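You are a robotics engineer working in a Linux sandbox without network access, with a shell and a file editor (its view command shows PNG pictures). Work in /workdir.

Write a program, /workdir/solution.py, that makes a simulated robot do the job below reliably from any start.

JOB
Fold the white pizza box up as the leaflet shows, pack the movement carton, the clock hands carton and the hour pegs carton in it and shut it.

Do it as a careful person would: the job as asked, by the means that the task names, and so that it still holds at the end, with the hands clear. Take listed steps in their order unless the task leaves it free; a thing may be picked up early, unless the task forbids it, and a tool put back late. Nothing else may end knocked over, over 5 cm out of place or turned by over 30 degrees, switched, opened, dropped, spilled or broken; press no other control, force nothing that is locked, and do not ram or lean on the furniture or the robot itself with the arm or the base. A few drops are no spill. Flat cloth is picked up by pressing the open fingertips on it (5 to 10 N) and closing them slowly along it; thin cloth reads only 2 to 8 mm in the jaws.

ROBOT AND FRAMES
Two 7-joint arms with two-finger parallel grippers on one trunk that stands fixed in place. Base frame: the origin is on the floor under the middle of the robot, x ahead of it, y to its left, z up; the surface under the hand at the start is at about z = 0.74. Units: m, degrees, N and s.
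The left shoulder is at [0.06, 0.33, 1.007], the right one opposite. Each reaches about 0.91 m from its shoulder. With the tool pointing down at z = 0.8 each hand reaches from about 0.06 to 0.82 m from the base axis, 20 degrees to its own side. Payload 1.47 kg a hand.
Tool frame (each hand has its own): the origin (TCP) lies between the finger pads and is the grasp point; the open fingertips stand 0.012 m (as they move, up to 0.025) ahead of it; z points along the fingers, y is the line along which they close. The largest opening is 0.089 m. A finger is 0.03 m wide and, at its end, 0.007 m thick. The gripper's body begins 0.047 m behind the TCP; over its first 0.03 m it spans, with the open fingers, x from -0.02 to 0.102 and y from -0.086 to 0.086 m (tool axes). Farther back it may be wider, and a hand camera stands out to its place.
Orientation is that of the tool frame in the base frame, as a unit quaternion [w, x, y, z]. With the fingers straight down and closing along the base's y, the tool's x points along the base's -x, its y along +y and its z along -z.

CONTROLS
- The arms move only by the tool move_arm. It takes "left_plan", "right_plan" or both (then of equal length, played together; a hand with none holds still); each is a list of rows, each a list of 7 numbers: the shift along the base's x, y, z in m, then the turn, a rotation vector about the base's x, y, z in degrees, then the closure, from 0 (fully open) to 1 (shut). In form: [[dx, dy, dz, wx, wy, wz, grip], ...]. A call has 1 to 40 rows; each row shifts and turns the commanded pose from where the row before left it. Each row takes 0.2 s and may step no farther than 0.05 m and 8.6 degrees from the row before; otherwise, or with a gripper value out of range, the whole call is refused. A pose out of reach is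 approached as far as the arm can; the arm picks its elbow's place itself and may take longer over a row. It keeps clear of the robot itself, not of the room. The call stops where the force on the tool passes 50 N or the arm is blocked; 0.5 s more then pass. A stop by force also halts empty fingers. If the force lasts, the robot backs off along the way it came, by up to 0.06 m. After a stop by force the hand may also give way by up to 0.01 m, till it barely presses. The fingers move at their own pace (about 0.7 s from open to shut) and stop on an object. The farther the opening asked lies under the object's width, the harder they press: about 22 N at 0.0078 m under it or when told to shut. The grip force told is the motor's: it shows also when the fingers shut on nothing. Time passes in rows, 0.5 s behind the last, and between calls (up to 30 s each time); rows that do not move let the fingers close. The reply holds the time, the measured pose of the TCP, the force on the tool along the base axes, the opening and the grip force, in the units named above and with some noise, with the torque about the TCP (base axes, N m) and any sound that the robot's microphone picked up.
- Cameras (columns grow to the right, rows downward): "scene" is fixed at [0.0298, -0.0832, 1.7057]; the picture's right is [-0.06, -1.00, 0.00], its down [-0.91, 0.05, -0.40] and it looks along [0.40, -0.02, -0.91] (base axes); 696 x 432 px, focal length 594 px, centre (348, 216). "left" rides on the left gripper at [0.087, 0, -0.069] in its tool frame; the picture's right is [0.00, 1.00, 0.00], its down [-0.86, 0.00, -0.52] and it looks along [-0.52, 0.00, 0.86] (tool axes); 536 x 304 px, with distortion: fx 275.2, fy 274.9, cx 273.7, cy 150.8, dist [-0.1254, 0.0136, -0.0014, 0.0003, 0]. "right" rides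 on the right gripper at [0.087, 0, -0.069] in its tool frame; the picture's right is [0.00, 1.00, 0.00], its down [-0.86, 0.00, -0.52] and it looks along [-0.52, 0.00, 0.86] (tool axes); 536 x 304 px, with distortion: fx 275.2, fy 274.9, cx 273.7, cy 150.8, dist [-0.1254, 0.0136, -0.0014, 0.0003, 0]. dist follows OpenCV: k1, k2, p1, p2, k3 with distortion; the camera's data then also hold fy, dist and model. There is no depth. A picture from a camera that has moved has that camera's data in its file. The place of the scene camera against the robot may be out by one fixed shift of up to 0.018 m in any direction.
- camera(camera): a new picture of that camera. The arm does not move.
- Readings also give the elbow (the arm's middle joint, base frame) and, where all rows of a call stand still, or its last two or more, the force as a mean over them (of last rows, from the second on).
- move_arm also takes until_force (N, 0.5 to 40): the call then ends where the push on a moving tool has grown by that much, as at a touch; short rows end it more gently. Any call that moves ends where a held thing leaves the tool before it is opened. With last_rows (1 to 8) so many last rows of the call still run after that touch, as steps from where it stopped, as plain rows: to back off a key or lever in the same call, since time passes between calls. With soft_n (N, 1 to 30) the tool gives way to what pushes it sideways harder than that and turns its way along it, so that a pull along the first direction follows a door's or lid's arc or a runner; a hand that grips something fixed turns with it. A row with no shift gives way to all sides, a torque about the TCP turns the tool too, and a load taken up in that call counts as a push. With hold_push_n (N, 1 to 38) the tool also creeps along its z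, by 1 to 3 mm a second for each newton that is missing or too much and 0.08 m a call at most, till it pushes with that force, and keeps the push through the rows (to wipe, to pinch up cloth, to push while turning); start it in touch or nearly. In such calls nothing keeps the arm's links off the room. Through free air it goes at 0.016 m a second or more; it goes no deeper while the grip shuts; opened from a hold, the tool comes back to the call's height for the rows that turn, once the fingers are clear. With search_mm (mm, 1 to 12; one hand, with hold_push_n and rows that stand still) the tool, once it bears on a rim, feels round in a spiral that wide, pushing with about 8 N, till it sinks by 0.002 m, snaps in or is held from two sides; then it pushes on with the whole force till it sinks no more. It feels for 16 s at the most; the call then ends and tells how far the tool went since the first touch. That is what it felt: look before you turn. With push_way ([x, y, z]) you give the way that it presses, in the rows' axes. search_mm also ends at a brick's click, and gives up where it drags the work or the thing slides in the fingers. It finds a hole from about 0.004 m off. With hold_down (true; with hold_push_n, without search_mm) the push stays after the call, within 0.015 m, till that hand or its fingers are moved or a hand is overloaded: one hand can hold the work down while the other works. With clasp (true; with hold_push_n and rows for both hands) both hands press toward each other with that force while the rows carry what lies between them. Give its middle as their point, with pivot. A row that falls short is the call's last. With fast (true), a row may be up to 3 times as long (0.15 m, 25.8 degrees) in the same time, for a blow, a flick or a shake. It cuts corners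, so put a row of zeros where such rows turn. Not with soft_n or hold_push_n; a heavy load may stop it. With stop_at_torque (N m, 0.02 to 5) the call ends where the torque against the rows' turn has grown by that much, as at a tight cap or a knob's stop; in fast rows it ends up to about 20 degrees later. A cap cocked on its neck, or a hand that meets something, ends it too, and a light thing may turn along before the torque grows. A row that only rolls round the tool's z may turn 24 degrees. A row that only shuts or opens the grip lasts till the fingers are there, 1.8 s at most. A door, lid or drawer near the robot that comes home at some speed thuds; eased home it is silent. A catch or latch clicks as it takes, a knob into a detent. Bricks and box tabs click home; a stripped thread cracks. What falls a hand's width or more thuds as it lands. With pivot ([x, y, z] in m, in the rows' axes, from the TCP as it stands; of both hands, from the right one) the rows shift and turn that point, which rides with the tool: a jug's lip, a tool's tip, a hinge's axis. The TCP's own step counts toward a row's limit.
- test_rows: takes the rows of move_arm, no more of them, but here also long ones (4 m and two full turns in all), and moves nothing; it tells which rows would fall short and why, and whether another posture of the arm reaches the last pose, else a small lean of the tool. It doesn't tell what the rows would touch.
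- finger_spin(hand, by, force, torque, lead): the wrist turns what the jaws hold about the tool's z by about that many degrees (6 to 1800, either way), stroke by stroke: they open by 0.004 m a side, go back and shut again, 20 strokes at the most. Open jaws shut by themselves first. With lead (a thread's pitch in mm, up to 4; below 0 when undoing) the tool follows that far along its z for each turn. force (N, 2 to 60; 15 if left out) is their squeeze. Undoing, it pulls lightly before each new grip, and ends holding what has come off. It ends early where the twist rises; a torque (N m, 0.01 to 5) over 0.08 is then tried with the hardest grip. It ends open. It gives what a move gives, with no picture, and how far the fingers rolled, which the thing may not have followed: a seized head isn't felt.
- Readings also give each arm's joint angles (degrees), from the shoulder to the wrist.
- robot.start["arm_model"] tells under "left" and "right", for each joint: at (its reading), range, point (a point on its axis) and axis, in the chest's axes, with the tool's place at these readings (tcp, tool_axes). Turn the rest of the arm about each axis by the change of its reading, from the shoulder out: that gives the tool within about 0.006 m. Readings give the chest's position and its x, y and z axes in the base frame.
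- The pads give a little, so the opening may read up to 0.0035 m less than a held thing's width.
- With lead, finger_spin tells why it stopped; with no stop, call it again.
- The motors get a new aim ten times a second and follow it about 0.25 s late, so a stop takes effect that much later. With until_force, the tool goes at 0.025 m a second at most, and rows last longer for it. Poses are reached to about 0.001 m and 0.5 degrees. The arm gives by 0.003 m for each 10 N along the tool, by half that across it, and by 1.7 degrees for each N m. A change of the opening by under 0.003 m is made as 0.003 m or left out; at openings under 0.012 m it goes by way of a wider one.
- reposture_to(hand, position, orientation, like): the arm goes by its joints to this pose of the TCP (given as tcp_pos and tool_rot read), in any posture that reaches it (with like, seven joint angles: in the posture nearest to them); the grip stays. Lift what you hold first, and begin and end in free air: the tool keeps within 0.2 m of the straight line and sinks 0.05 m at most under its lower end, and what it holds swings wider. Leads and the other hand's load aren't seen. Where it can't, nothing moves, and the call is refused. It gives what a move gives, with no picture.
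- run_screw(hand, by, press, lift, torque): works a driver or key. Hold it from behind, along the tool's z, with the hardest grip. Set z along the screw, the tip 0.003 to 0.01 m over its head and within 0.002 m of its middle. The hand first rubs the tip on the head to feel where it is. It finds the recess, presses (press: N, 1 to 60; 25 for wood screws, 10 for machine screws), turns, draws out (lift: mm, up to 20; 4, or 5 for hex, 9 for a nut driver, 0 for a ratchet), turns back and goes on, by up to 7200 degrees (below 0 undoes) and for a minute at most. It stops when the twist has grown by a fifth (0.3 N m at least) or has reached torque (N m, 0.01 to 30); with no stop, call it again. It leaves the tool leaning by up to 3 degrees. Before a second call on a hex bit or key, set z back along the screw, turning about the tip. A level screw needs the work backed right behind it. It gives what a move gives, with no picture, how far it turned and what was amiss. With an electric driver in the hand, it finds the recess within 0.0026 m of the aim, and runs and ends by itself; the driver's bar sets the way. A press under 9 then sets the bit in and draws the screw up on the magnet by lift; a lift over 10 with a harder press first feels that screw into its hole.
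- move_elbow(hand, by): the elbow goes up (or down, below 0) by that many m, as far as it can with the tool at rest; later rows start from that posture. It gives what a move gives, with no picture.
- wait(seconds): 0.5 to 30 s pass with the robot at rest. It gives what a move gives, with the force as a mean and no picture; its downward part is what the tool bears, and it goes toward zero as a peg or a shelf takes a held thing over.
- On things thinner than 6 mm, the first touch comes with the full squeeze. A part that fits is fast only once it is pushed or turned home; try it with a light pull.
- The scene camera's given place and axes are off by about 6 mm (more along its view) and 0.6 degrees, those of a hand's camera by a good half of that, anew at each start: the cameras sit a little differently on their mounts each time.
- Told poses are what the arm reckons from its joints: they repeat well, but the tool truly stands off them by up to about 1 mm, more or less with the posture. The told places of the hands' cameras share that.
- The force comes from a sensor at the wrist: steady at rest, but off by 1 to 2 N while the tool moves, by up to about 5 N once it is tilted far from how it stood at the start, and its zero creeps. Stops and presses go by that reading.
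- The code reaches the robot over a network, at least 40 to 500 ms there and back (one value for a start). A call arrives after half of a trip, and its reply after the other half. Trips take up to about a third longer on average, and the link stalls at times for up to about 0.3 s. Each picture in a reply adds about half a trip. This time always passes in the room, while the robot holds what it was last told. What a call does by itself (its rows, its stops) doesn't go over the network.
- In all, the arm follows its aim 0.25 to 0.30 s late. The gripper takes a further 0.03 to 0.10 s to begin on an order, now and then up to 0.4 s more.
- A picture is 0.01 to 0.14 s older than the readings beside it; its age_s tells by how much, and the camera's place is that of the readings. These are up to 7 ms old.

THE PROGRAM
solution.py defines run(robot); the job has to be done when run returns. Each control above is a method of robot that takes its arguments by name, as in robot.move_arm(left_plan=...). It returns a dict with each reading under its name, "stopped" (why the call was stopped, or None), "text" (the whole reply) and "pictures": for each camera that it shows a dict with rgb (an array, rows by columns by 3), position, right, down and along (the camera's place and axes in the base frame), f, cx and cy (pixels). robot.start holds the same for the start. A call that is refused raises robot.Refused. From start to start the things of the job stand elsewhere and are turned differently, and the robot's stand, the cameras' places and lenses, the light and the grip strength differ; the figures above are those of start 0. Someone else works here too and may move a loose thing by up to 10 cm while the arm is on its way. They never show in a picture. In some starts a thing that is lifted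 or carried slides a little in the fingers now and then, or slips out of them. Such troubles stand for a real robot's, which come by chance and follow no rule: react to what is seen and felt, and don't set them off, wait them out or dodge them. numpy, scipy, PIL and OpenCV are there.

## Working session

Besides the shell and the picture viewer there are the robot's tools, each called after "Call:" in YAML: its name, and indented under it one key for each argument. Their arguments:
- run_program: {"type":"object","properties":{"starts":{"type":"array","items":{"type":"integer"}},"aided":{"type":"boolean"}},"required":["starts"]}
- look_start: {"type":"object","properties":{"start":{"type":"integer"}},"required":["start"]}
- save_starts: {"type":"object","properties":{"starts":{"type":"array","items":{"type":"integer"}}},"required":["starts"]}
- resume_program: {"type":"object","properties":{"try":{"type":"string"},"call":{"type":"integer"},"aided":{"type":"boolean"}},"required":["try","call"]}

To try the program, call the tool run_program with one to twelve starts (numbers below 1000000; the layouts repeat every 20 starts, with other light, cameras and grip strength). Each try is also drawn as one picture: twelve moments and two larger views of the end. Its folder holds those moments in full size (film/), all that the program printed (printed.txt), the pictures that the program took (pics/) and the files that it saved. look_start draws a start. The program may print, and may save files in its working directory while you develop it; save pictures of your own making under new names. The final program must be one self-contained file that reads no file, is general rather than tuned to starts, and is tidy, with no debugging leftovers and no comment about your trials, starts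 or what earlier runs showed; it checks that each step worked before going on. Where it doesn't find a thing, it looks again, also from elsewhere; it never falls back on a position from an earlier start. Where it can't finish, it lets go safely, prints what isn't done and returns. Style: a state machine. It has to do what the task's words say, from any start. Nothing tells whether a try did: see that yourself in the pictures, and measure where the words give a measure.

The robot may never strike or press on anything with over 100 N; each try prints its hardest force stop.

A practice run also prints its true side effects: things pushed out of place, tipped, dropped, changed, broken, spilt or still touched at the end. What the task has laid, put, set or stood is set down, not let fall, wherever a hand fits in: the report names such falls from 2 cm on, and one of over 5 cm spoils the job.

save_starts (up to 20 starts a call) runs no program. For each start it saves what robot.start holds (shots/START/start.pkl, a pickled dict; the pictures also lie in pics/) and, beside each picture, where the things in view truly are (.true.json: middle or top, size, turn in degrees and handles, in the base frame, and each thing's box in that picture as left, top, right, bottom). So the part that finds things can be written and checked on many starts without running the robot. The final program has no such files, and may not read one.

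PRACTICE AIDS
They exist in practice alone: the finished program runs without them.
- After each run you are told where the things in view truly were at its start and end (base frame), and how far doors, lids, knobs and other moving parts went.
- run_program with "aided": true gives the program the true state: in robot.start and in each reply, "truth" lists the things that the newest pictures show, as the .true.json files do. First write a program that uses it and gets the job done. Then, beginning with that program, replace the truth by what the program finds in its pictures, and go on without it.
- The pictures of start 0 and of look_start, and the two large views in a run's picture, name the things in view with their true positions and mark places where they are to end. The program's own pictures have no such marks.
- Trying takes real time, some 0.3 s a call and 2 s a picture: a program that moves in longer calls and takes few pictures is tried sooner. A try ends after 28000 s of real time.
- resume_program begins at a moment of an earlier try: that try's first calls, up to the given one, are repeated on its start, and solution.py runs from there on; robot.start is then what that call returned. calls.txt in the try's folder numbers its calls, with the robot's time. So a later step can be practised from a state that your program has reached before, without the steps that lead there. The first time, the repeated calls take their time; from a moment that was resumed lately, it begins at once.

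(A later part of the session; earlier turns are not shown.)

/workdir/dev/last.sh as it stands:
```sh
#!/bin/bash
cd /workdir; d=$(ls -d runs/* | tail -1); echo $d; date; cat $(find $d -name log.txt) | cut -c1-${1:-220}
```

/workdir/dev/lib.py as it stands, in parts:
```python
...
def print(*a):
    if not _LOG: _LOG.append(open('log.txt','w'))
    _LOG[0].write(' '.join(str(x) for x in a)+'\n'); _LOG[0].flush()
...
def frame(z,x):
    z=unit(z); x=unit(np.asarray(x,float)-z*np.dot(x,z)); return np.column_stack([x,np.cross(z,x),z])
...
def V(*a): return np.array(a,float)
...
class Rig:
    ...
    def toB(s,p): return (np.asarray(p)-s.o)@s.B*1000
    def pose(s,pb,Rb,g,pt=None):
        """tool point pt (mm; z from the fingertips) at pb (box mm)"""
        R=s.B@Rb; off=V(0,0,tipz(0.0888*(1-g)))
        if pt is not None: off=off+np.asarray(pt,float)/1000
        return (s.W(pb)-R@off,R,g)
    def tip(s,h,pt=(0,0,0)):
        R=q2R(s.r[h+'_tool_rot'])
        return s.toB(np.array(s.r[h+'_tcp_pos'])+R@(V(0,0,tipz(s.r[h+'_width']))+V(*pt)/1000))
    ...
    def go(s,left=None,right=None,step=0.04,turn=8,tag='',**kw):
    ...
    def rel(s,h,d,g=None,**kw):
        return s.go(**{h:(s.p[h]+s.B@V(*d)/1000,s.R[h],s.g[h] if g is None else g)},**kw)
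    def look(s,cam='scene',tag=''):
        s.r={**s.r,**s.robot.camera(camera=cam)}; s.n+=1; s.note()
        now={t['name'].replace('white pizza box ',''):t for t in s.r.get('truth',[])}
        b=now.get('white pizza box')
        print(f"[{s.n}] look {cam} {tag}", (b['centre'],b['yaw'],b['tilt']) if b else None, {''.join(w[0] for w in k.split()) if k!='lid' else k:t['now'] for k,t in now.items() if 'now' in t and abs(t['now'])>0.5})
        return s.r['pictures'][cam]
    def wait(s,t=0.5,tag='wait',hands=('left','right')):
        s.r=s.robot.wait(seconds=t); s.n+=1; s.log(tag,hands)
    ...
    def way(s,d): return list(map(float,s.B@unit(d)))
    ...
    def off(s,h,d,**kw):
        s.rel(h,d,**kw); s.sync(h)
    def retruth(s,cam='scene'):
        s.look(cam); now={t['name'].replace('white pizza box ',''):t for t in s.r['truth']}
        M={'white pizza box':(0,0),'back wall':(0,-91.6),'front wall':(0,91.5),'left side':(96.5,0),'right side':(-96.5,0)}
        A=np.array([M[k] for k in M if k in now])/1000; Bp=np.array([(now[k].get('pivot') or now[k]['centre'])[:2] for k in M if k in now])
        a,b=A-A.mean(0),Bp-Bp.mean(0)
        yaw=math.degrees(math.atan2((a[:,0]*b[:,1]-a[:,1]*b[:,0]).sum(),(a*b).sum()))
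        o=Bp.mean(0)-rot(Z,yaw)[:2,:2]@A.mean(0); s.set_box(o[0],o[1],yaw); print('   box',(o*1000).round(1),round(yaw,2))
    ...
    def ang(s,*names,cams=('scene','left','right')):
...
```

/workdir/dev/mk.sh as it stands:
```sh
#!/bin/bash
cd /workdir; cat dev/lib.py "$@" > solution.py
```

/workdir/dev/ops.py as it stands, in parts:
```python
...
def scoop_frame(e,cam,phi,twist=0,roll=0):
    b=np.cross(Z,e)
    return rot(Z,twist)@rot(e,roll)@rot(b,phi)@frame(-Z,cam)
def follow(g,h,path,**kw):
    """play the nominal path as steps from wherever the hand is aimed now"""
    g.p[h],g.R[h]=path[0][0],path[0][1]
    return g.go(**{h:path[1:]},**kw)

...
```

```bash
cd /workdir; dev/last.sh 190
```

```text
runs/030_start0
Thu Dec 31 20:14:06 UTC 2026
[1] look scene  ([0.376, -0.148, 0.741], -166.0, 0) {'lbe': 87.9, 'rbe': 3.3, 'ls': 71.9, 'rs': 73.2, 'iw': 0.9, 'wt': 0.8, 'fw': 42.1, 'lfe': 89.0, 'rfe': 88.0}
   box [ 376.  -148.2] 13.96
[2] 184.7  | l tip[ -0.5 227.5 129.9] err[-0.5 -0.1 -0.1] rot0.2 F[-0.2 -0.   0.3] w71.1
[3] 185.7  | l tip[  0.2 227.7  55. ] err[0.2 0.1 0. ] rot0.3 F[-0.4 -0.4  0.3] w71.1
[4] 188.2 up | l tip[  0.3 110.9  86.5] err[ 0.3  0.7 -0.3] rot0.1 F[-0.8  2.6  0. ] w71.1
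   angles {'iw': 10.0, 'wt': 11.7, 'fw': 96.1, 'lbe': 87.9, 'lfe': 111.0, 'rfe': 113.5, 'rbe': 3.3, 'ls': 71.6, 'rs': 72.7}
[6] 189.7 knee 45 | l tip[-0.6 95.1 77.1] err[-0.6 -0.3  0.7] rot0.6 F[-0.4  1.2  3.3] w72.8
   angles {'iw': 12.4, 'wt': 15.4, 'fw': 98.0, 'lbe': 87.9, 'rfe': 123.5, 'lfe': 120.5, 'rbe': 3.3, 'ls': 70.4, 'rs': 71.9}
[8] 191.3 knee 70 | l tip[ 0.6 88.3 65.6] err[0.6 0.1 2.8] rot0.1 F[-0.3  1.1  4.3] w73.9
   angles {'iw': 13.1, 'wt': 19.0, 'fw': 99.2, 'lbe': 87.9, 'lfe': 124.4, 'rfe': 129.4, 'rbe': 3.3, 'ls': 69.5, 'rs': 71.6}
[10] 192.8 knee 95 | l tip[-0.2 79.1 50. ] err[-0.2 -1.1  2.2] rot0.2 F[0.2 0.5 4.8] w75.3
   angles {'wt': 31.6, 'iw': 12.9, 'fw': 99.9, 'lbe': 87.9, 'lfe': 125.5, 'rfe': 131.8, 'rbe': 3.3, 'rs': 71.1, 'ls': 68.4}
[12] 194.4 knee 120 | l tip[ 0.8 84.4 36.5] err[ 0.8 -1.2  3. ] rot0.2 F[-0.2 -0.   5.7] w75.9
   angles {'wt': 40.3, 'fw': 99.4, 'iw': 11.7, 'lbe': 87.9, 'lfe': 122.5, 'rfe': 129.1, 'rbe': 3.3, 'rs': 71.0, 'ls': 68.1}
```

View /workdir/runs/030_start0/film.png

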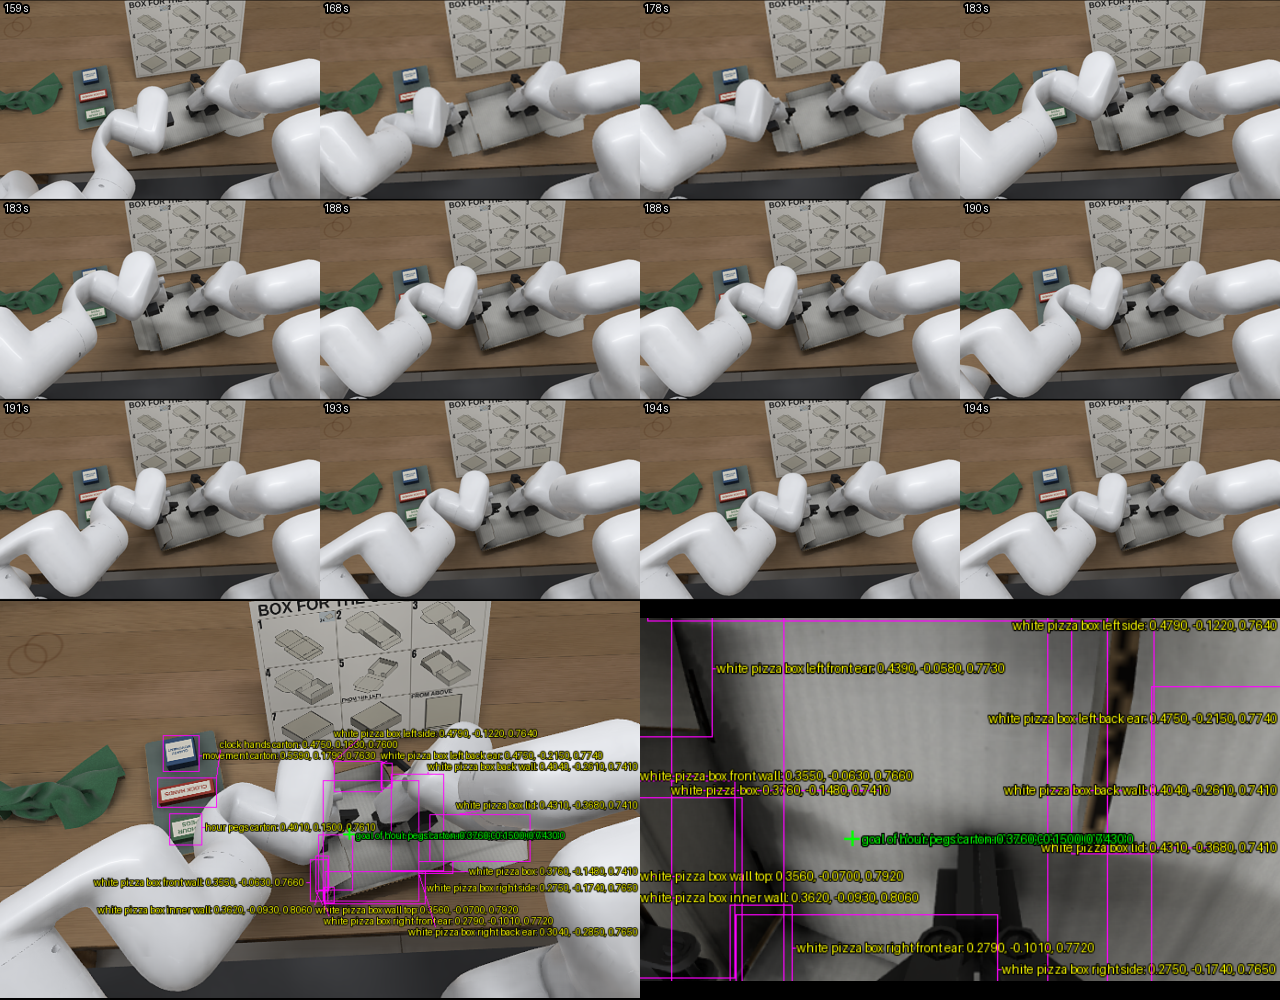

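```bash
cd /workdir; cat > dev/e4.py <<'EOF'
def main(robot):
    g=Rig(robot); g.look('left'); g.look('right')
EOF
dev/mk.sh dev/ops.py dev/e4.py; tail -3 runs/030_start0/calls.txt
```

```text
136 192.9 s camera
137 194.4 s move_arm
138 194.4 s camera
```

Call:
resume_program:
  try: "030_start0"
  call: 132
  aided: true

```text
start 0: the program ran to its end; ended at 190 s after 2 calls; force stops 0; side effects: set box is still touched; set box inner is still touched; picture: runs/031_start0/film.png
truly, at the start (base frame, m): white pizza box middle [0.423, -0.136, 0.741], turned -174.0 degrees; movement carton middle [0.559, 0.179, 0.763], turned 100.0 degrees; white pizza box inside top [0.423, -0.138, 0.743], turned -174.0 degrees; clock hands carton middle [0.475, 0.163, 0.76], turned 100.0 degrees; hour pegs carton middle [0.401, 0.15, 0.761], turned 100.0 degrees; box folding leaflet middle [0.672, -0.198, 0.873], turned -84.0 degrees; white pizza box left side middle [0.543, -0.123, 0.741], turned to 0.0 degrees (shut 90.0, open 0.0); white pizza box left back ear middle [0.556, -0.238, 0.741], turned to 0.0 degrees (shut 90.0, open 0.0); white pizza box back wall middle [0.436, -0.252, 0.741], turned to -0.0 degrees (shut 90.0, open 0.0); white pizza box left front ear middle [0.53, -0.006, 0.741], turned to -0.0 degrees (shut 90.0, open 0.0); order goods board middle [0.48, 0.164, 0.746], turned 100.0 degrees; white pizza box front wall middle [0.41, -0.021, 0.741], turned to -0.0 degrees (shut 90.0, open 0.0); white pizza box left lid wing middle [0.559, -0.353, 0.741], turned to 0.0 degrees (shut 90.0, open 0.0); white pizza box wall top middle [0.407, 0.007, 0.741], turned to -0.0 degrees (shut 90.0, open 0.0); white pizza box lid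 middle [0.449, -0.362, 0.741], turned to 0.0 degrees (shut 90.0, open 0.0); white pizza box right side middle [0.303, -0.15, 0.741], turned to 0.0 degrees (shut 90.0, open 0.0)
truly, at the end (base frame, m): white pizza box middle [0.376, -0.148, 0.741], turned -166.0 degrees; movement carton middle [0.559, 0.179, 0.763], turned 100.0 degrees; white pizza box inside top [0.376, -0.15, 0.743], turned -166.0 degrees; clock hands carton middle [0.475, 0.163, 0.76], turned 100.0 degrees; hour pegs carton middle [0.401, 0.15, 0.761], turned 100.0 degrees; white pizza box inner wall middle [0.359, -0.082, 0.816], turned to 11.9 degrees (shut 90.0, open 0.0); white pizza box wall top middle [0.356, -0.067, 0.793], turned to 15.1 degrees (shut 90.0, open 0.0); white pizza box back wall middle [0.404, -0.261, 0.741], turned to 0.0 degrees (shut 90.0, open 0.0); white pizza box front wall middle [0.355, -0.063, 0.766], turned to 98.0 degrees (shut 90.0, open 0.0); white pizza box left back ear middle [0.474, -0.215, 0.774], turned to 87.9 degrees (shut 90.0, open 0.0); white pizza box right front ear middle [0.28, -0.098, 0.772], turned to 123.5 degrees (shut 90.0, open 0.0); white pizza box left front ear middle [0.437, -0.057, 0.773], turned to 120.3 degrees (shut 90.0, open 0.0); white pizza box right back ear middle [0.305, -0.285, 0.765], turned to 3.3 degrees (shut 90.0, open 0.0); white pizza box left side middle [0.478, -0.123, 0.765], turned to 70.3 degrees (shut 90.0, open 0.0); white pizza box right side middle [0.275, -0.173, 0.765], turned to 71.9 degrees (shut 90.0, open 0.0); white pizza box lid middle [0.431, -0.368, 0.741], turned to -0.0 degrees (shut 90.0, open 0.0)
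truly, parts that move: white pizza box left side turns from 90 (shut) to 0 (open) degrees: 0 at the start, 0 to 71.9 on the way, 70.3 at the end; white pizza box left back ear turns from 90 (shut) to 0 (open) degrees: 0 at the start, 0 to 87.9 on the way, 87.9 at the end; white pizza box back wall turns from 90 (shut) to 0 (open) degrees: -0 at the start, -0 to -0 on the way, 0 at the end; white pizza box left front ear turns from 90 (shut) to 0 (open) degrees: -0 at the start, -0 to 120.5 on the way, 120.3 at the end; white pizza box front wall turns from 90 (shut) to 0 (open) degrees: -0 at the start, -0 to 98 on the way, 98 at the end; white pizza box left lid wing turns from 90 (shut) to 0 (open) degrees: 0 at the start, 0 to 0.1 on the way, 0.1 at the end; white pizza box wall top turns from 90 (shut) to 0 (open) degrees: -0 at the start, -0 to 15.7 on the way, 15.1 at the end; white pizza box lid turns from 90 (shut) to 0 (open) degrees: 0 at the start, 0 to 0 on the way, -0 at the end
```

```bash
cd /workdir; dev/last.sh 190; ls runs/031_start0/pics
```

```text
runs/031_start0
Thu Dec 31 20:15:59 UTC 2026
[1] look left  ([0.376, -0.148, 0.741], -166.0, 0) {'iw': 12.2, 'wt': 15.3, 'fw': 98.0, 'lbe': 87.9, 'rfe': 123.5, 'lfe': 120.4, 'rbe': 3.3, 'ls': 70.4, 'rs': 71.9}
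[2] look right  ([0.376, -0.148, 0.741], -166.0, 0) {'iw': 12.0, 'wt': 15.1, 'fw': 98.0, 'lbe': 87.9, 'rfe': 123.5, 'lfe': 120.3, 'rbe': 3.3, 'ls': 70.3, 'rs': 71.9}
169_scene.json
169_scene.png
170_left.json
170_left.png
171_right.json
171_right.png
```

```bash
cd /workdir; python3 -c "
import cv2,numpy as np
a=cv2.imread('runs/031_start0/pics/170_left.png');cv2.imwrite('v/a.png',cv2.resize(a,None,fx=2,fy=2,interpolation=cv2.INTER_CUBIC))"
```

```text
(no output)
```

View /workdir/v/a.png

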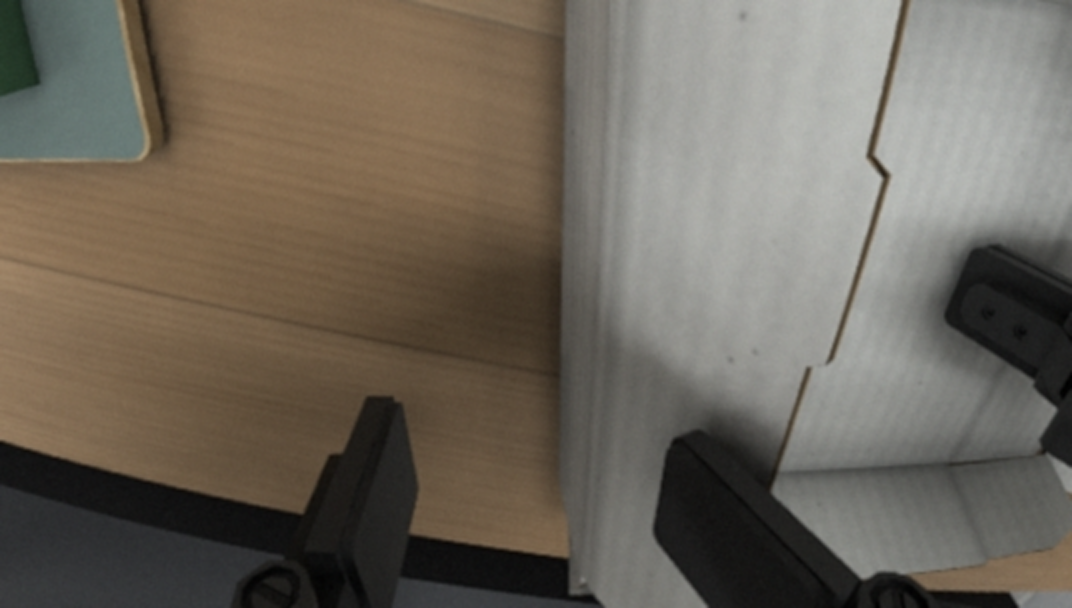

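```bash
cd /workdir; cat >> dev/ops.py <<'EOF'
def chain(t1,t2,t3,rho,out=1.5):
    """point on the inner wall's outer face"""
    a1,a2,a3=np.radians([t1,t1+t2,t1+t2+t3]); D=lambda a:V(0,math.cos(a),math.sin(a))
    return V(0,91.5,1.5)+49*D(a1)+7.1*D(a2)+rho*D(a3)+out*D(a3-np.pi/2)
EOF
cat > dev/e3.py <<'EOF'
def main(robot):
    g=Rig(robot); g.retruth()
    N=('front wall','wall top','inner wall')
    R=frame(-Z,X); s=np.sign(R[:,1]@Y)
    def at(t1,k,rho):
        ab=t1+k; k3=min(k/2,12); c=chain(t1,k-k3,k3,rho) if ab>90 else chain(t1,k-k3,k3,45)-Z*(45-rho)
        return g.pose(c,R,1,(0,-s*np.interp(ab,(170,190),(7,-7)),0))
    g.go(left=g.pose((0,192,130),R,1))
    g.go(left=g.pose((0,192,55),R,1))
    g.go(left=[at(t,np.interp(t,(40,80),(0,16)),33) for t in np.linspace(40,95,9)],tag='up'); g.ang(*N)
    for k0,k1 in ((16,45),(45,70),(70,95),(95,120),(120,140)):
        g.go(left=[at(95,k,33) for k in np.linspace(k0,k1,5)[1:]],tag=f'knee {k1}'); g.ang(*N)
    g.wait(3); g.ang(*N); g.look('left')
    g.go(left=[at(95,k,33) for k in np.linspace(140,60,7)[1:]],tag=f'back'); g.ang(*N)
    g.off('left',(0,40,50)); g.ang(*N)
EOF
dev/mk.sh dev/ops.py dev/e3.py
```

```text
(no output)
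```

Call:
resume_program:
  try: "029_start0"
  call: 125
  aided: true

```text
start 0: the program ran to its end; ended at 194 s after 12 calls; force stops 1, the hardest at 56 N; side effects: set box is still touched; set box inner is still touched; picture: runs/032_start0/film.png
truly, at the start (base frame, m): white pizza box middle [0.423, -0.136, 0.741], turned -174.0 degrees; movement carton middle [0.559, 0.179, 0.763], turned 100.0 degrees; white pizza box inside top [0.423, -0.138, 0.743], turned -174.0 degrees; clock hands carton middle [0.475, 0.163, 0.76], turned 100.0 degrees; hour pegs carton middle [0.401, 0.15, 0.761], turned 100.0 degrees; box folding leaflet middle [0.672, -0.198, 0.873], turned -84.0 degrees; white pizza box left side middle [0.543, -0.123, 0.741], turned to 0.0 degrees (shut 90.0, open 0.0); white pizza box left back ear middle [0.556, -0.238, 0.741], turned to 0.0 degrees (shut 90.0, open 0.0); white pizza box back wall middle [0.436, -0.252, 0.741], turned to -0.0 degrees (shut 90.0, open 0.0); white pizza box left front ear middle [0.53, -0.006, 0.741], turned to -0.0 degrees (shut 90.0, open 0.0); order goods board middle [0.48, 0.164, 0.746], turned 100.0 degrees; white pizza box front wall middle [0.41, -0.021, 0.741], turned to -0.0 degrees (shut 90.0, open 0.0); white pizza box left lid wing middle [0.559, -0.353, 0.741], turned to 0.0 degrees (shut 90.0, open 0.0); white pizza box wall top middle [0.407, 0.007, 0.741], turned to -0.0 degrees (shut 90.0, open 0.0); white pizza box lid middle [0.449, -0.362, 0.741], turned to 0.0 degrees (shut 90.0, open 0.0); white pizza box right side middle [0.303, -0.15, 0.741], turned to 0.0 degrees (shut 90.0, open 0.0)
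truly, at the end (base frame, m): white pizza box middle [0.377, -0.149, 0.741], turned -166.0 degrees; movement carton middle [0.559, 0.179, 0.763], turned 100.0 degrees; white pizza box inside top [0.377, -0.151, 0.743], turned -166.0 degrees; clock hands carton middle [0.475, 0.163, 0.76], turned 100.0 degrees; hour pegs carton middle [0.401, 0.15, 0.761], turned 100.0 degrees; white pizza box inner wall middle [0.364, -0.1, 0.796], turned to 13.1 degrees (shut 90.0, open 0.0); white pizza box wall top middle [0.358, -0.074, 0.791], turned to 53.9 degrees (shut 90.0, open 0.0); white pizza box back wall middle [0.405, -0.262, 0.741], turned to 0.0 degrees (shut 90.0, open 0.0); white pizza box front wall middle [0.356, -0.065, 0.766], turned to 102.7 degrees (shut 90.0, open 0.0); white pizza box left back ear middle [0.474, -0.217, 0.773], turned to 87.9 degrees (shut 90.0, open 0.0); white pizza box left front ear middle [0.447, -0.065, 0.77], turned to 146.6 degrees (shut 90.0, open 0.0); white pizza box right front ear middle [0.275, -0.108, 0.77], turned to 144.7 degrees (shut 90.0, open 0.0); white pizza box right back ear middle [0.305, -0.286, 0.765], turned to 3.3 degrees (shut 90.0, open 0.0); white pizza box left side middle [0.478, -0.124, 0.765], turned to 71.6 degrees (shut 90.0, open 0.0); white pizza box right side middle [0.275, -0.174, 0.765], turned to 71.4 degrees (shut 90.0, open 0.0); white pizza box lid middle [0.432, -0.369, 0.742], turned to -0.0 degrees (shut 90.0, open 0.0)
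truly, parts that move: white pizza box left side turns from 90 (shut) to 0 (open) degrees: 0 at the start, 0 to 72.2 on the way, 71.6 at the end; white pizza box left back ear turns from 90 (shut) to 0 (open) degrees: 0 at the start, 0 to 87.9 on the way, 87.9 at the end; white pizza box back wall turns from 90 (shut) to 0 (open) degrees: -0 at the start, -0 to -0 on the way, 0 at the end; white pizza box left front ear turns from 90 (shut) to 0 (open) degrees: -0 at the start, -0 to 146.6 on the way, 146.6 at the end; white pizza box front wall turns from 90 (shut) to 0 (open) degrees: -0 at the start, -0 to 103.4 on the way, 102.7 at the end; white pizza box left lid wing turns from 90 (shut) to 0 (open) degrees: 0 at the start, 0 to 0.1 on the way, 0.1 at the end; white pizza box wall top turns from 90 (shut) to 0 (open) degrees: -0 at the start, -0 to 53.9 on the way, 53.9 at the end; white pizza box lid turns from 90 (shut) to 0 (open) degrees: 0 at the start, 0 to 0 on the way, -0 at the end
```

```bash
cd /workdir; dev/last.sh 190
```

```text
runs/032_start0
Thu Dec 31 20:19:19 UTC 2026
[1] look scene  ([0.376, -0.148, 0.741], -166.0, 0) {'lbe': 87.9, 'rbe': 3.3, 'ls': 71.9, 'rs': 73.2, 'iw': 0.9, 'wt': 0.8, 'fw': 42.1, 'lfe': 89.0, 'rfe': 88.0}
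   box [ 376.  -148.2] 13.96
[2] 184.3  | l tip[  0.1 191.7 130.1] err[-0.  -0.3  0.1] rot0.3 F[-0.5 -0.3  0.5] w0.0
[3] 185.6  | l tip[ -0.3 192.   55.1] err[-0.1 -0.   0.1] rot0.5 F[-0.2  0.3  0.6] w0.0
[4] 188.0 up | l tip[ 0.2 82.8 87.4] err[ 0.2  0.6 -1.1] rot0.2 F[-1.   2.4  0.3] w0.0
   angles {'iw': 8.3, 'wt': 10.0, 'lbe': 87.9, 'fw': 95.6, 'lfe': 107.9, 'rfe': 110.6, 'rbe': 3.3, 'ls': 71.9, 'rs': 72.9}
[6] 189.5 knee 45 | l tip[ 0.1 65.6 80. ] err[0.  0.1 1.8] rot0.3 F[-0.2  2.3  3. ] w0.0
   angles {'iw': 13.1, 'wt': 17.8, 'fw': 100.6, 'lbe': 87.9, 'lfe': 131.3, 'rfe': 136.9, 'rbe': 3.3, 'ls': 69.5, 'rs': 71.6}
[8] 191.1 knee 70 | l tip[ 0.5 55.6 67.1] err[ 0.6 -0.6  3.6] rot0.5 F[-1.1 -0.1  5.7] w0.0
   angles {'iw': 13.4, 'wt': 40.1, 'fw': 101.4, 'lbe': 87.9, 'lfe': 134.2, 'rfe': 138.3, 'rbe': 3.3, 'ls': 68.9, 'rs': 70.6}
[10] 192.6 knee 95 | l tip[ 2.  46.4 58.3] err[ 2.1  5.7 12. ] rot1.0 F[-6.2 22.  31.4] w0.0
   angles {'iw': 15.2, 'wt': 51.4, 'fw': 103.4, 'lbe': 87.9, 'lfe': 144.1, 'rfe': 145.2, 'rbe': 3.3, 'ls': 72.2, 'rs': 70.8}
[12] 194.1 knee 120 | l tip[ 2.9 42.8 59.5] err[ 3.  -2.9 29.7] rot0.3 F[-1.7  2.1  4.8] w0.0 STOP stopped in row 4 (left hand): the force on the tool passed its limit at 56 N (the readings 
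STOPPED stopped in row 4 (left hand): the force on the tool passed its limit at 56 N (the readings are from after the stop); the commanded pose is now the measured one
```

```bash
cd /workdir; cat >> dev/ops.py <<'EOF'
def knee_pose(g,cam,t1,k,lam,gr,over,twist=0,roll=0,x=0,u=0):
    """outer pad on the inner wall: front wall at t1, fold k"""
    k3=min(k/2,12); ab=t1+k; R=scoop_frame(Y,cam,lam,twist,roll); s=np.sign(R[:,1]@Y)
    c=chain(t1,k-k3,k3,45)+R[:,2]*over if ab<90-lam else chain(t1,k-k3,k3,45-over)
    return g.pose(c+X*u,R,gr,(x,s*44.4*(1-gr),0))
EOF
cat > dev/e3.py <<'EOF'
def main(robot):
    g=Rig(robot); g.retruth(); h='left'; cam=X; gr=0.3
    N=('front wall','wall top','inner wall')
    k=np.sign(cam@np.cross(Z,Y))
    def P(t1,kn,lam,over,f=0): return knee_pose(g,cam,t1,kn,lam,gr,over,-4*f,11*f,-15*k)
    path=[P(np.interp(f,(0,1),(11,1)),np.interp(f,(0,1),(14,6)),np.interp(f,(0,1),(5,8)),np.interp(f,(0,1),(6,4.5)),f) for f in np.linspace(1,0,7)]
    follow(g,h,path,hold_push_n=7,push_way=g.way(-Y),tag='up'); g.ang(*N)
    T=np.array([(11,14,5,6),(16,25,2,6),(20,37,0,6),(23,50,-3,7),(32,65,-3,10),(42,80,0,12),(33,100,0,12),(25,120,0,12),(20,140,0,12)],float)
    du=g.tip(h)[0]-g.toB(P(*T[0])[0])[0]
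    for a,b in zip(T,T[1:]):
        g.go(left=[knee_pose(g,cam,*(a+(b-a)*f)[:3],gr,(a+(b-a)*f)[3]) for f in (0.33,0.67,1)],tag=str(b)); g.ang(*N)
    g.wait(3); g.ang(*N)
    g.go(left=[knee_pose(g,cam,20,kn,0,gr,12) for kn in (125,110,95,80,65,50)],tag='back'); g.ang(*N)
EOF
dev/mk.sh dev/ops.py dev/e3.py
```

```text
(no output)
```

Call:
resume_program:
  try: "029_start0"
  call: 116
  aided: true

```text
start 0: the program ran to its end; ended at 194 s after 23 calls; force stops 0; side effects: set box is still touched; picture: runs/033_start0/film.png
truly, at the start (base frame, m): white pizza box middle [0.423, -0.136, 0.741], turned -174.0 degrees; movement carton middle [0.559, 0.179, 0.763], turned 100.0 degrees; white pizza box inside top [0.423, -0.138, 0.743], turned -174.0 degrees; clock hands carton middle [0.475, 0.163, 0.76], turned 100.0 degrees; hour pegs carton middle [0.401, 0.15, 0.761], turned 100.0 degrees; box folding leaflet middle [0.672, -0.198, 0.873], turned -84.0 degrees; white pizza box left side middle [0.543, -0.123, 0.741], turned to 0.0 degrees (shut 90.0, open 0.0); white pizza box left back ear middle [0.556, -0.238, 0.741], turned to 0.0 degrees (shut 90.0, open 0.0); white pizza box back wall middle [0.436, -0.252, 0.741], turned to -0.0 degrees (shut 90.0, open 0.0); white pizza box left front ear middle [0.53, -0.006, 0.741], turned to -0.0 degrees (shut 90.0, open 0.0); order goods board middle [0.48, 0.164, 0.746], turned 100.0 degrees; white pizza box front wall middle [0.41, -0.021, 0.741], turned to -0.0 degrees (shut 90.0, open 0.0); white pizza box left lid wing middle [0.559, -0.353, 0.741], turned to 0.0 degrees (shut 90.0, open 0.0); white pizza box wall top middle [0.407, 0.007, 0.741], turned to -0.0 degrees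 (shut 90.0, open 0.0); white pizza box lid middle [0.449, -0.362, 0.741], turned to 0.0 degrees (shut 90.0, open 0.0); white pizza box right side middle [0.303, -0.15, 0.741], turned to 0.0 degrees (shut 90.0, open 0.0)
truly, at the end (base frame, m): white pizza box middle [0.376, -0.148, 0.741], turned -166.0 degrees; movement carton middle [0.559, 0.179, 0.763], turned 100.0 degrees; white pizza box inside top [0.376, -0.15, 0.743], turned -166.0 degrees; clock hands carton middle [0.475, 0.163, 0.76], turned 100.0 degrees; white pizza box inner wall middle [0.342, -0.011, 0.783], turned to 1.5 degrees (shut 90.0, open 0.0); white pizza box back wall middle [0.404, -0.261, 0.741], turned to 0.0 degrees (shut 90.0, open 0.0); white pizza box wall top middle [0.342, -0.013, 0.756], turned to 72.5 degrees (shut 90.0, open 0.0); white pizza box front wall middle [0.348, -0.036, 0.747], turned to 12.6 degrees (shut 90.0, open 0.0); white pizza box left back ear middle [0.473, -0.216, 0.773], turned to 87.9 degrees (shut 90.0, open 0.0); white pizza box right front ear middle [0.281, -0.08, 0.773], turned to 88.0 degrees (shut 90.0, open 0.0); white pizza box left front ear middle [0.428, -0.043, 0.774], turned to 89.0 degrees (shut 90.0, open 0.0); white pizza box right back ear middle [0.305, -0.285, 0.765], turned to 3.3 degrees (shut 90.0, open 0.0); white pizza box left side middle [0.477, -0.123, 0.765], turned to 71.9 degrees (shut 90.0, open 0.0); white pizza box right side middle [0.276, -0.173, 0.765], turned to 73.2 degrees (shut 90.0, open 0.0); white pizza box lid middle [0.431, -0.369, 0.741], turned to -0.0 degrees (shut 90.0, open 0.0); white pizza box left lid wing middle [0.54, -0.345, 0.742], turned to 0.1 degrees (shut 90.0, open 0.0)
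truly, parts that move: white pizza box left side turns from 90 (shut) to 0 (open) degrees: 0 at the start, 0 to 71.9 on the way, 71.9 at the end; white pizza box left back ear turns from 90 (shut) to 0 (open) degrees: 0 at the start, 0 to 87.9 on the way, 87.9 at the end; white pizza box back wall turns from 90 (shut) to 0 (open) degrees: -0 at the start, -0 to -0 on the way, 0 at the end; white pizza box left front ear turns from 90 (shut) to 0 (open) degrees: -0 at the start, -0 to 89 on the way, 89 at the end; white pizza box front wall turns from 90 (shut) to 0 (open) degrees: -0 at the start, -0 to 32.2 on the way, 12.6 at the end; white pizza box left lid wing turns from 90 (shut) to 0 (open) degrees: 0 at the start, 0 to 0.1 on the way, 0.1 at the end; white pizza box wall top turns from 90 (shut) to 0 (open) degrees: -0 at the start, -0 to 128.1 on the way, 72.5 at the end; white pizza box lid turns from 90 (shut) to 0 (open) degrees: 0 at the start, 0 to 0 on the way, -0 at the end
```

```bash
cd /workdir; dev/last.sh 190
```

```text
runs/033_start0
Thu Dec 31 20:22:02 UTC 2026
[1] look scene  ([0.376, -0.148, 0.741], -166.0, 0) {'iw': 1.1, 'wt': 1.4, 'fw': 2.5, 'lbe': 87.9, 'lfe': 89.0, 'rfe': 88.0, 'rbe': 3.3, 'ls': 71.9, 'rs': 73.2}
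   box [ 376.2 -148.2] 14.0
[2] 177.3 up | l tip[  1.6 158.   24.2] err[16.6  0.9 -3.5] rot2.2 F[-0.1  6.4  0.7] w63.6
   angles {'iw': 6.1, 'wt': 6.8, 'fw': 9.3, 'lbe': 87.9, 'lfe': 89.0, 'rfe': 88.0, 'rbe': 3.3, 'ls': 71.9, 'rs': 73.2}
[4] 178.6 [16. 25.  2.  6.] | l tip[  0.7 151.3  41.7] err[ 0.6  2.8 -0.5] rot0.2 F[-0.3  4.1  0.2] w63.3
   angles {'iw': 9.0, 'wt': 10.2, 'fw': 16.9, 'lbe': 87.9, 'lfe': 89.0, 'rfe': 88.0, 'rbe': 3.3, 'ls': 71.9, 'rs': 73.2}
[6] 180.0 [20. 37.  0.  6.] | l tip[  0.4 140.3  54.7] err[0.4 3.  0. ] rot0.3 F[-0.   6.9  2.9] w64.1
   angles {'iw': 13.9, 'wt': 15.2, 'fw': 22.1, 'lbe': 87.9, 'lfe': 89.0, 'rfe': 88.0, 'rbe': 3.3, 'ls': 71.9, 'rs': 73.2}
[8] 181.3 [23. 50. -3.  7.] | l tip[  0.2 125.6  62.1] err[0.3 1.8 1. ] rot0.6 F[0.  4.3 2.6] w63.3
   angles {'iw': 14.2, 'wt': 35.2, 'fw': 21.5, 'lbe': 87.9, 'lfe': 89.0, 'rfe': 88.0, 'rbe': 3.3, 'ls': 71.9, 'rs': 73.2}
[10] 182.7 [32. 65. -3. 10.] | l tip[  0.5 101.1  67.6] err[ 0.5  1.2 -0.4] rot0.3 F[-0.7  3.2  1.2] w62.7
   angles {'iw': 13.5, 'wt': 60.0, 'fw': 24.5, 'lbe': 87.9, 'lfe': 89.0, 'rfe': 88.0, 'rbe': 3.3, 'ls': 71.9, 'rs': 73.2}
[12] 184.0 [42. 80.  0. 12.] | l tip[-0.1 79.4 70. ] err[-0.2  1.3  0.2] rot0.3 F[0.6 2.8 1. ] w62.7
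   angles {'iw': 12.2, 'wt': 75.8, 'lbe': 87.9, 'fw': 32.2, 'rfe': 88.0, 'lfe': 89.0, 'rbe': 3.3, 'ls': 71.9, 'rs': 73.2}
[14] 185.3 [ 33. 100.   0.  12.] | l tip[ 0.1 76.1 60.6] err[ 0.1 -0.3  1.1] rot0.1 F[-1.5  2.   1.6] w62.7
   angles {'iw': 11.3, 'fw': 24.5, 'wt': 92.7, 'lbe': 87.9, 'rfe': 88.0, 'lfe': 89.0, 'rbe': 3.3, 'ls': 71.9, 'rs': 73.2}
[16] 186.7 [ 25. 120.   0.  12.] | l tip[ 0.2 74.5 48. ] err[0.1 0.7 0.4] rot0.3 F[0.1 1.2 2.6] w62.4
   angles {'iw': 10.9, 'fw': 13.8, 'wt': 111.2, 'lbe': 87.9, 'rfe': 88.0, 'lfe': 89.0, 'rbe': 3.3, 'ls': 71.9, 'rs': 73.2}
[18] 188.1 [ 20. 140.   0.  12.] | l tip[-0.3 70.2 36.7] err[-0.3  0.2  1.9] rot0.3 F[-0.1  0.3  3.1] w62.4
   angles {'iw': 10.4, 'fw': 9.6, 'wt': 126.9, 'rfe': 88.0, 'lbe': 87.9, 'lfe': 89.0, 'rbe': 3.3, 'ls': 71.9, 'rs': 73.2}
[20] 191.7 wait | l tip[-0.3 70.1 36.6] err[ 0.3 -0.4  1.5] rot0.1 F[-0.  -0.1  3. ] w62.4 | r tip[  1.1 -55.4   3.2] err[ 7.3 -3.4 13.9] rot0.1 F[ 0.5 -3.6 29.5] w0.0
   angles {'iw': 9.4, 'fw': 9.6, 'wt': 128.1, 'rfe': 88.0, 'lbe': 87.9, 'lfe': 89.0, 'rbe': 3.3, 'ls': 71.9, 'rs': 73.2}
[22] 193.7 back | l tip[  0.2 126.1  54. ] err[ 0.1 -0.8 -0. ] rot0.3 F[-0.8 -0.1  0.4] w61.9
   angles {'iw': 1.5, 'wt': 72.5, 'fw': 12.6, 'lbe': 87.9, 'rfe': 88.0, 'lfe': 89.0, 'rbe': 3.3, 'ls': 71.9, 'rs': 73.2}
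```

```bash
cd /workdir; cat >> dev/ops.py <<'EOF'
def wall_pose(g,cam,t1,lam,gr,over,u=0):
    """outer pad on the front wall's top fold"""
    R=scoop_frame(Y,cam,lam); s=np.sign(R[:,1]@Y); a=math.radians(t1)
    d=V(0,math.cos(a),math.sin(a)); P=V(u,91.5,1.5)+1.5*V(0,d[2],-d[1])
    c=P+49*d+R[:,2]*over if t1<90-lam else P+(49-over)*d
    return g.pose(c,R,gr,(0,s*44.4*(1-gr),0))
def roll_pose(g,cam,al,lam,t1=92,rho=34,u=0):
    R=scoop_frame(Y,cam,lam); s=np.sign(R[:,1]@Y); k=al-t1; k2=min(k-10,90)
    i=chain(t1,k2,k-k2,rho)+X*u; w=(92-i[1])/math.cos(math.radians(lam)); gr=1-w/88.8
    return g.pose(i,R,gr,(0,-s*w/2,0))
EOF
cat > dev/e3.py <<'EOF'
def main(robot):
    g=Rig(robot); g.retruth(); h='left'; cam=X; gr=0.25
    N=('front wall','wall top','inner wall')
    R=scoop_frame(Y,cam,25); s=np.sign(R[:,1]@Y); pt=(0,s*44.4*(1-gr),0)
    g.go(left=[g.pose((0,165,45),R,gr,pt),g.pose((0,143,6),R,gr,pt)],step=0.02)
    ts=np.linspace(10,92,12)
    for part in (ts[:4],ts[4:8],ts[8:10],ts[10:]):
        g.go(left=[wall_pose(g,cam,t,np.interp(t,(60,92),(25,30)),gr,np.interp(t,(10,65),(5,11))) for t in part],tag=f'wall {part[-1]:.0f}'); g.ang(*N)
    al=np.linspace(160,265,15)
    for part in (al[:3],al[3:6],al[6:9],al[9:12],al[12:]):
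        g.go(left=[roll_pose(g,cam,a,np.interp(a,(165,255),(30,0))) for a in part],tag=f'roll {part[-1]:.0f}'); g.ang(*N)
    g.look('left')
    g.go(left=[g.pose((0,88,14),frame(-Z,cam),0.89)]); g.rel(h,(0,0,0),1,tag='shut'); g.ang(*N); print(g.r['text'])
    g.rel(h,(0,0,0),0.6,tag='open'); g.ang(*N); g.look('left')
EOF
dev/mk.sh dev/ops.py dev/e3.py; tail -1 runs/033_start0/calls.txt
```

```text
139 193.8 s camera
```

Call:
resume_program:
  try: "033_start0"
  call: 139
  aided: true

```text
start 0: the program ran to its end; ended at 212 s after 27 calls; force stops 0; side effects: set box is still touched; set box front is still touched; set box inner is still touched; picture: runs/034_start0/film.png
truly, at the start (base frame, m): white pizza box middle [0.423, -0.136, 0.741], turned -174.0 degrees; movement carton middle [0.559, 0.179, 0.763], turned 100.0 degrees; white pizza box inside top [0.423, -0.138, 0.743], turned -174.0 degrees; clock hands carton middle [0.475, 0.163, 0.76], turned 100.0 degrees; hour pegs carton middle [0.401, 0.15, 0.761], turned 100.0 degrees; box folding leaflet middle [0.672, -0.198, 0.873], turned -84.0 degrees; white pizza box left side middle [0.543, -0.123, 0.741], turned to 0.0 degrees (shut 90.0, open 0.0); white pizza box left back ear middle [0.556, -0.238, 0.741], turned to 0.0 degrees (shut 90.0, open 0.0); white pizza box back wall middle [0.436, -0.252, 0.741], turned to -0.0 degrees (shut 90.0, open 0.0); white pizza box left front ear middle [0.53, -0.006, 0.741], turned to -0.0 degrees (shut 90.0, open 0.0); order goods board middle [0.48, 0.164, 0.746], turned 100.0 degrees; white pizza box front wall middle [0.41, -0.021, 0.741], turned to -0.0 degrees (shut 90.0, open 0.0); white pizza box left lid wing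 middle [0.559, -0.353, 0.741], turned to 0.0 degrees (shut 90.0, open 0.0); white pizza box wall top middle [0.407, 0.007, 0.741], turned to -0.0 degrees (shut 90.0, open 0.0); white pizza box lid middle [0.449, -0.362, 0.741], turned to 0.0 degrees (shut 90.0, open 0.0); white pizza box right side middle [0.303, -0.15, 0.741], turned to 0.0 degrees (shut 90.0, open 0.0)
truly, at the end (base frame, m): white pizza box middle [0.376, -0.148, 0.741], turned -166.0 degrees; movement carton middle [0.559, 0.179, 0.763], turned 100.0 degrees; white pizza box inside top [0.376, -0.149, 0.743], turned -166.0 degrees; clock hands carton middle [0.475, 0.163, 0.76], turned 100.0 degrees; hour pegs carton middle [0.401, 0.15, 0.761], turned 100.0 degrees; white pizza box inner wall middle [0.358, -0.078, 0.789], turned to 15.7 degrees (shut 90.0, open 0.0); white pizza box wall top middle [0.352, -0.051, 0.79], turned to 91.6 degrees (shut 90.0, open 0.0); white pizza box front wall middle [0.352, -0.053, 0.766], turned to 76.6 degrees (shut 90.0, open 0.0); white pizza box back wall middle [0.404, -0.26, 0.741], turned to 0.0 degrees (shut 90.0, open 0.0); white pizza box left back ear middle [0.464, -0.218, 0.765], turned to 87.9 degrees (shut 90.0, open 0.0); white pizza box right front ear middle [0.29, -0.081, 0.765], turned to 95.2 degrees (shut 90.0, open 0.0); white pizza box left front ear middle [0.423, -0.056, 0.765], turned to 111.2 degrees (shut 90.0, open 0.0); white pizza box right back ear middle [0.312, -0.283, 0.766], turned to 3.3 degrees (shut 90.0, open 0.0); white pizza box left side middle [0.469, -0.124, 0.766], turned to 91.9 degrees (shut 90.0, open 0.0); white pizza box right side middle [0.283, -0.171, 0.766], turned to 91.1 degrees (shut 90.0, open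 0.0); white pizza box lid middle [0.431, -0.368, 0.742], turned to -0.0 degrees (shut 90.0, open 0.0)
truly, parts that move: white pizza box left side turns from 90 (shut) to 0 (open) degrees: 0 at the start, 0 to 92.1 on the way, 91.9 at the end; white pizza box left back ear turns from 90 (shut) to 0 (open) degrees: 0 at the start, 0 to 87.9 on the way, 87.9 at the end; white pizza box back wall turns from 90 (shut) to 0 (open) degrees: -0 at the start, -0 to -0 on the way, 0 at the end; white pizza box left front ear turns from 90 (shut) to 0 (open) degrees: -0 at the start, -0 to 116.1 on the way, 111.2 at the end; white pizza box front wall turns from 90 (shut) to 0 (open) degrees: -0 at the start, -0 to 85.2 on the way, 76.6 at the end; white pizza box left lid wing turns from 90 (shut) to 0 (open) degrees: 0 at the start, 0 to 0 on the way, 0 at the end; white pizza box wall top turns from 90 (shut) to 0 (open) degrees: -0 at the start, -0 to 128.1 on the way, 91.6 at the end; white pizza box lid turns from 90 (shut) to 0 (open) degrees: 0 at the start, 0 to 0 on the way, -0 at the end
```

```bash
cd /workdir; dev/last.sh 190
```

```text
runs/034_start0
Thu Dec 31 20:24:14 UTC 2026
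[1] look scene  ([0.376, -0.148, 0.741], -166.0, 0) {'iw': 1.5, 'wt': 72.5, 'fw': 12.6, 'lbe': 87.9, 'rfe': 88.0, 'lfe': 89.0, 'rbe': 3.3, 'ls': 71.9, 'rs': 73.2}
   box [ 376.  -148.2] 13.96
[2] 195.9  | l tip[  0.4 112.5  19.7] err[ 0.4 -0.4 -0.5] rot0.3 F[ 0.1  0.2 -0.5] w67.2
[3] 197.4 wall 32 | l tip[  0.4 103.7  33.5] err[ 0.4  3.1 -0.6] rot0.1 F[-1.3  4.3 -1.3] w68.0
   angles {'iw': 1.5, 'wt': 72.5, 'fw': 26.3, 'rfe': 88.0, 'lfe': 89.0, 'lbe': 87.9, 'rbe': 3.3, 'ls': 71.9, 'rs': 73.2}
[5] 198.9 wall 62 | l tip[ 0.5 82.9 48.1] err[ 0.5  1.6 -0.9] rot0.5 F[ 1.   3.2 -1. ] w68.0
   angles {'iw': 1.5, 'wt': 72.5, 'fw': 59.0, 'lbe': 87.9, 'lfe': 88.9, 'rfe': 88.0, 'rbe': 3.3, 'ls': 71.9, 'rs': 73.2}
[7] 200.1 wall 77 | l tip[ 0.6 74.6 52.8] err[ 0.7  2.5 -1.2] rot0.2 F[-0.1  4.2 -1. ] w68.0
   angles {'iw': 1.4, 'wt': 71.3, 'fw': 71.4, 'lbe': 87.9, 'lfe': 89.2, 'rfe': 88.0, 'rbe': 3.3, 'ls': 71.9, 'rs': 73.2}
[9] 201.3 wall 92 | l tip[ 1.1 66.  56.4] err[ 1.   2.9 -0.1] rot0.2 F[0.6 5.  1.4] w68.3
   angles {'iw': 0.7, 'wt': 63.1, 'fw': 85.2, 'lbe': 87.9, 'lfe': 104.4, 'rfe': 103.2, 'rbe': 3.3, 'ls': 71.9, 'rs': 73.3}
[11] 202.6 roll 175 | l tip[ 0.7 72.5 52.3] err[0.7 1.2 4.7] rot0.3 F[-3.1  7.6 13.6] w58.0
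   angles {'iw': 1.8, 'wt': 72.1, 'fw': 81.4, 'lbe': 87.9, 'lfe': 105.1, 'rfe': 103.5, 'rbe': 3.3, 'ls': 73.5, 'rs': 74.7}
[13] 204.0 roll 198 | l tip[ 0.9 71.2 43.9] err[ 0.8 -0.3  7.8] rot0.4 F[-2.6  5.8 15.7] w57.7
   angles {'iw': 4.8, 'wt': 82.8, 'fw': 80.9, 'lbe': 87.9, 'lfe': 112.8, 'rfe': 110.1, 'rbe': 3.3, 'ls': 80.3, 'rs': 81.2}
[15] 205.9 roll 220 | l tip[ 0.8 73.9 34.9] err[ 0.9 -0.3  7. ] rot0.4 F[-2.1  3.5 12.8] w54.0
   angles {'iw': 8.8, 'wt': 95.6, 'fw': 76.3, 'lbe': 87.9, 'lfe': 113.1, 'rfe': 108.9, 'rbe': 3.3, 'ls': 90.3, 'rs': 90.3}
[17] 207.2 roll 242 | l tip[ 0.8 73.7 31.7] err[ 0.8 -5.   8.9] rot1.0 F[-1.7 -2.8 14.4] w54.3
   angles {'iw': 12.4, 'wt': 93.3, 'fw': 78.5, 'lbe': 87.9, 'lfe': 116.1, 'rfe': 111.8, 'rbe': 3.3, 'ls': 92.0, 'rs': 91.7}
[19] 208.6 roll 265 | l tip[ 0.9 75.3 29.5] err[ 0.9 -9.6  9.9] rot0.6 F[  0.8 -11.5  14.7] w54.9
   angles {'iw': 13.0, 'wt': 93.0, 'fw': 78.3, 'lbe': 87.9, 'lfe': 115.8, 'rfe': 111.5, 'rbe': 3.3, 'ls': 92.1, 'rs': 91.8}
[21] look left  ([0.376, -0.148, 0.741], -166.0, 0) {'iw': 13.0, 'wt': 93.0, 'fw': 78.3, 'lbe': 87.9, 'lfe': 115.8, 'rfe': 111.5, 'rbe': 3.3, 'ls': 92.1, 'rs': 91.8}
[22] 209.6  | l tip[ 0.8 76.6 29.1] err[  0.7 -11.4  12.1] rot0.3 F[  1.6 -15.5  16.3] w54.9
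[23] 210.4 shut | l tip[ 0.7 77.1 29. ] err[  1.5 -10.5  11.8] rot0.0 F[  1.3 -14.4  16.7] w54.9
   angles {'iw': 16.5, 'wt': 91.2, 'fw': 76.8, 'lbe': 87.9, 'rfe': 97.4, 'lfe': 114.0, 'rbe': 3.3, 'ls': 92.1, 'rs': 91.2}
taken
[25] 211.8 open | l tip[ 0.7 77.3 29. ] err[  1.5 -10.3  11.8] rot0.3 F[ 0.2 -0.4  0.5] w54.9
   angles {'iw': 15.7, 'wt': 91.6, 'fw': 76.6, 'lbe': 87.9, 'rfe': 95.3, 'lfe': 111.5, 'rbe': 3.3, 'ls': 91.9, 'rs': 91.1}
[27] look left  ([0.376, -0.148, 0.741], -166.0, 0) {'iw': 15.7, 'wt': 91.6, 'fw': 76.6, 'lbe': 87.9, 'rfe': 95.2, 'lfe': 111.3, 'rbe': 3.3, 'ls': 91.9, 'rs': 91.1}
```

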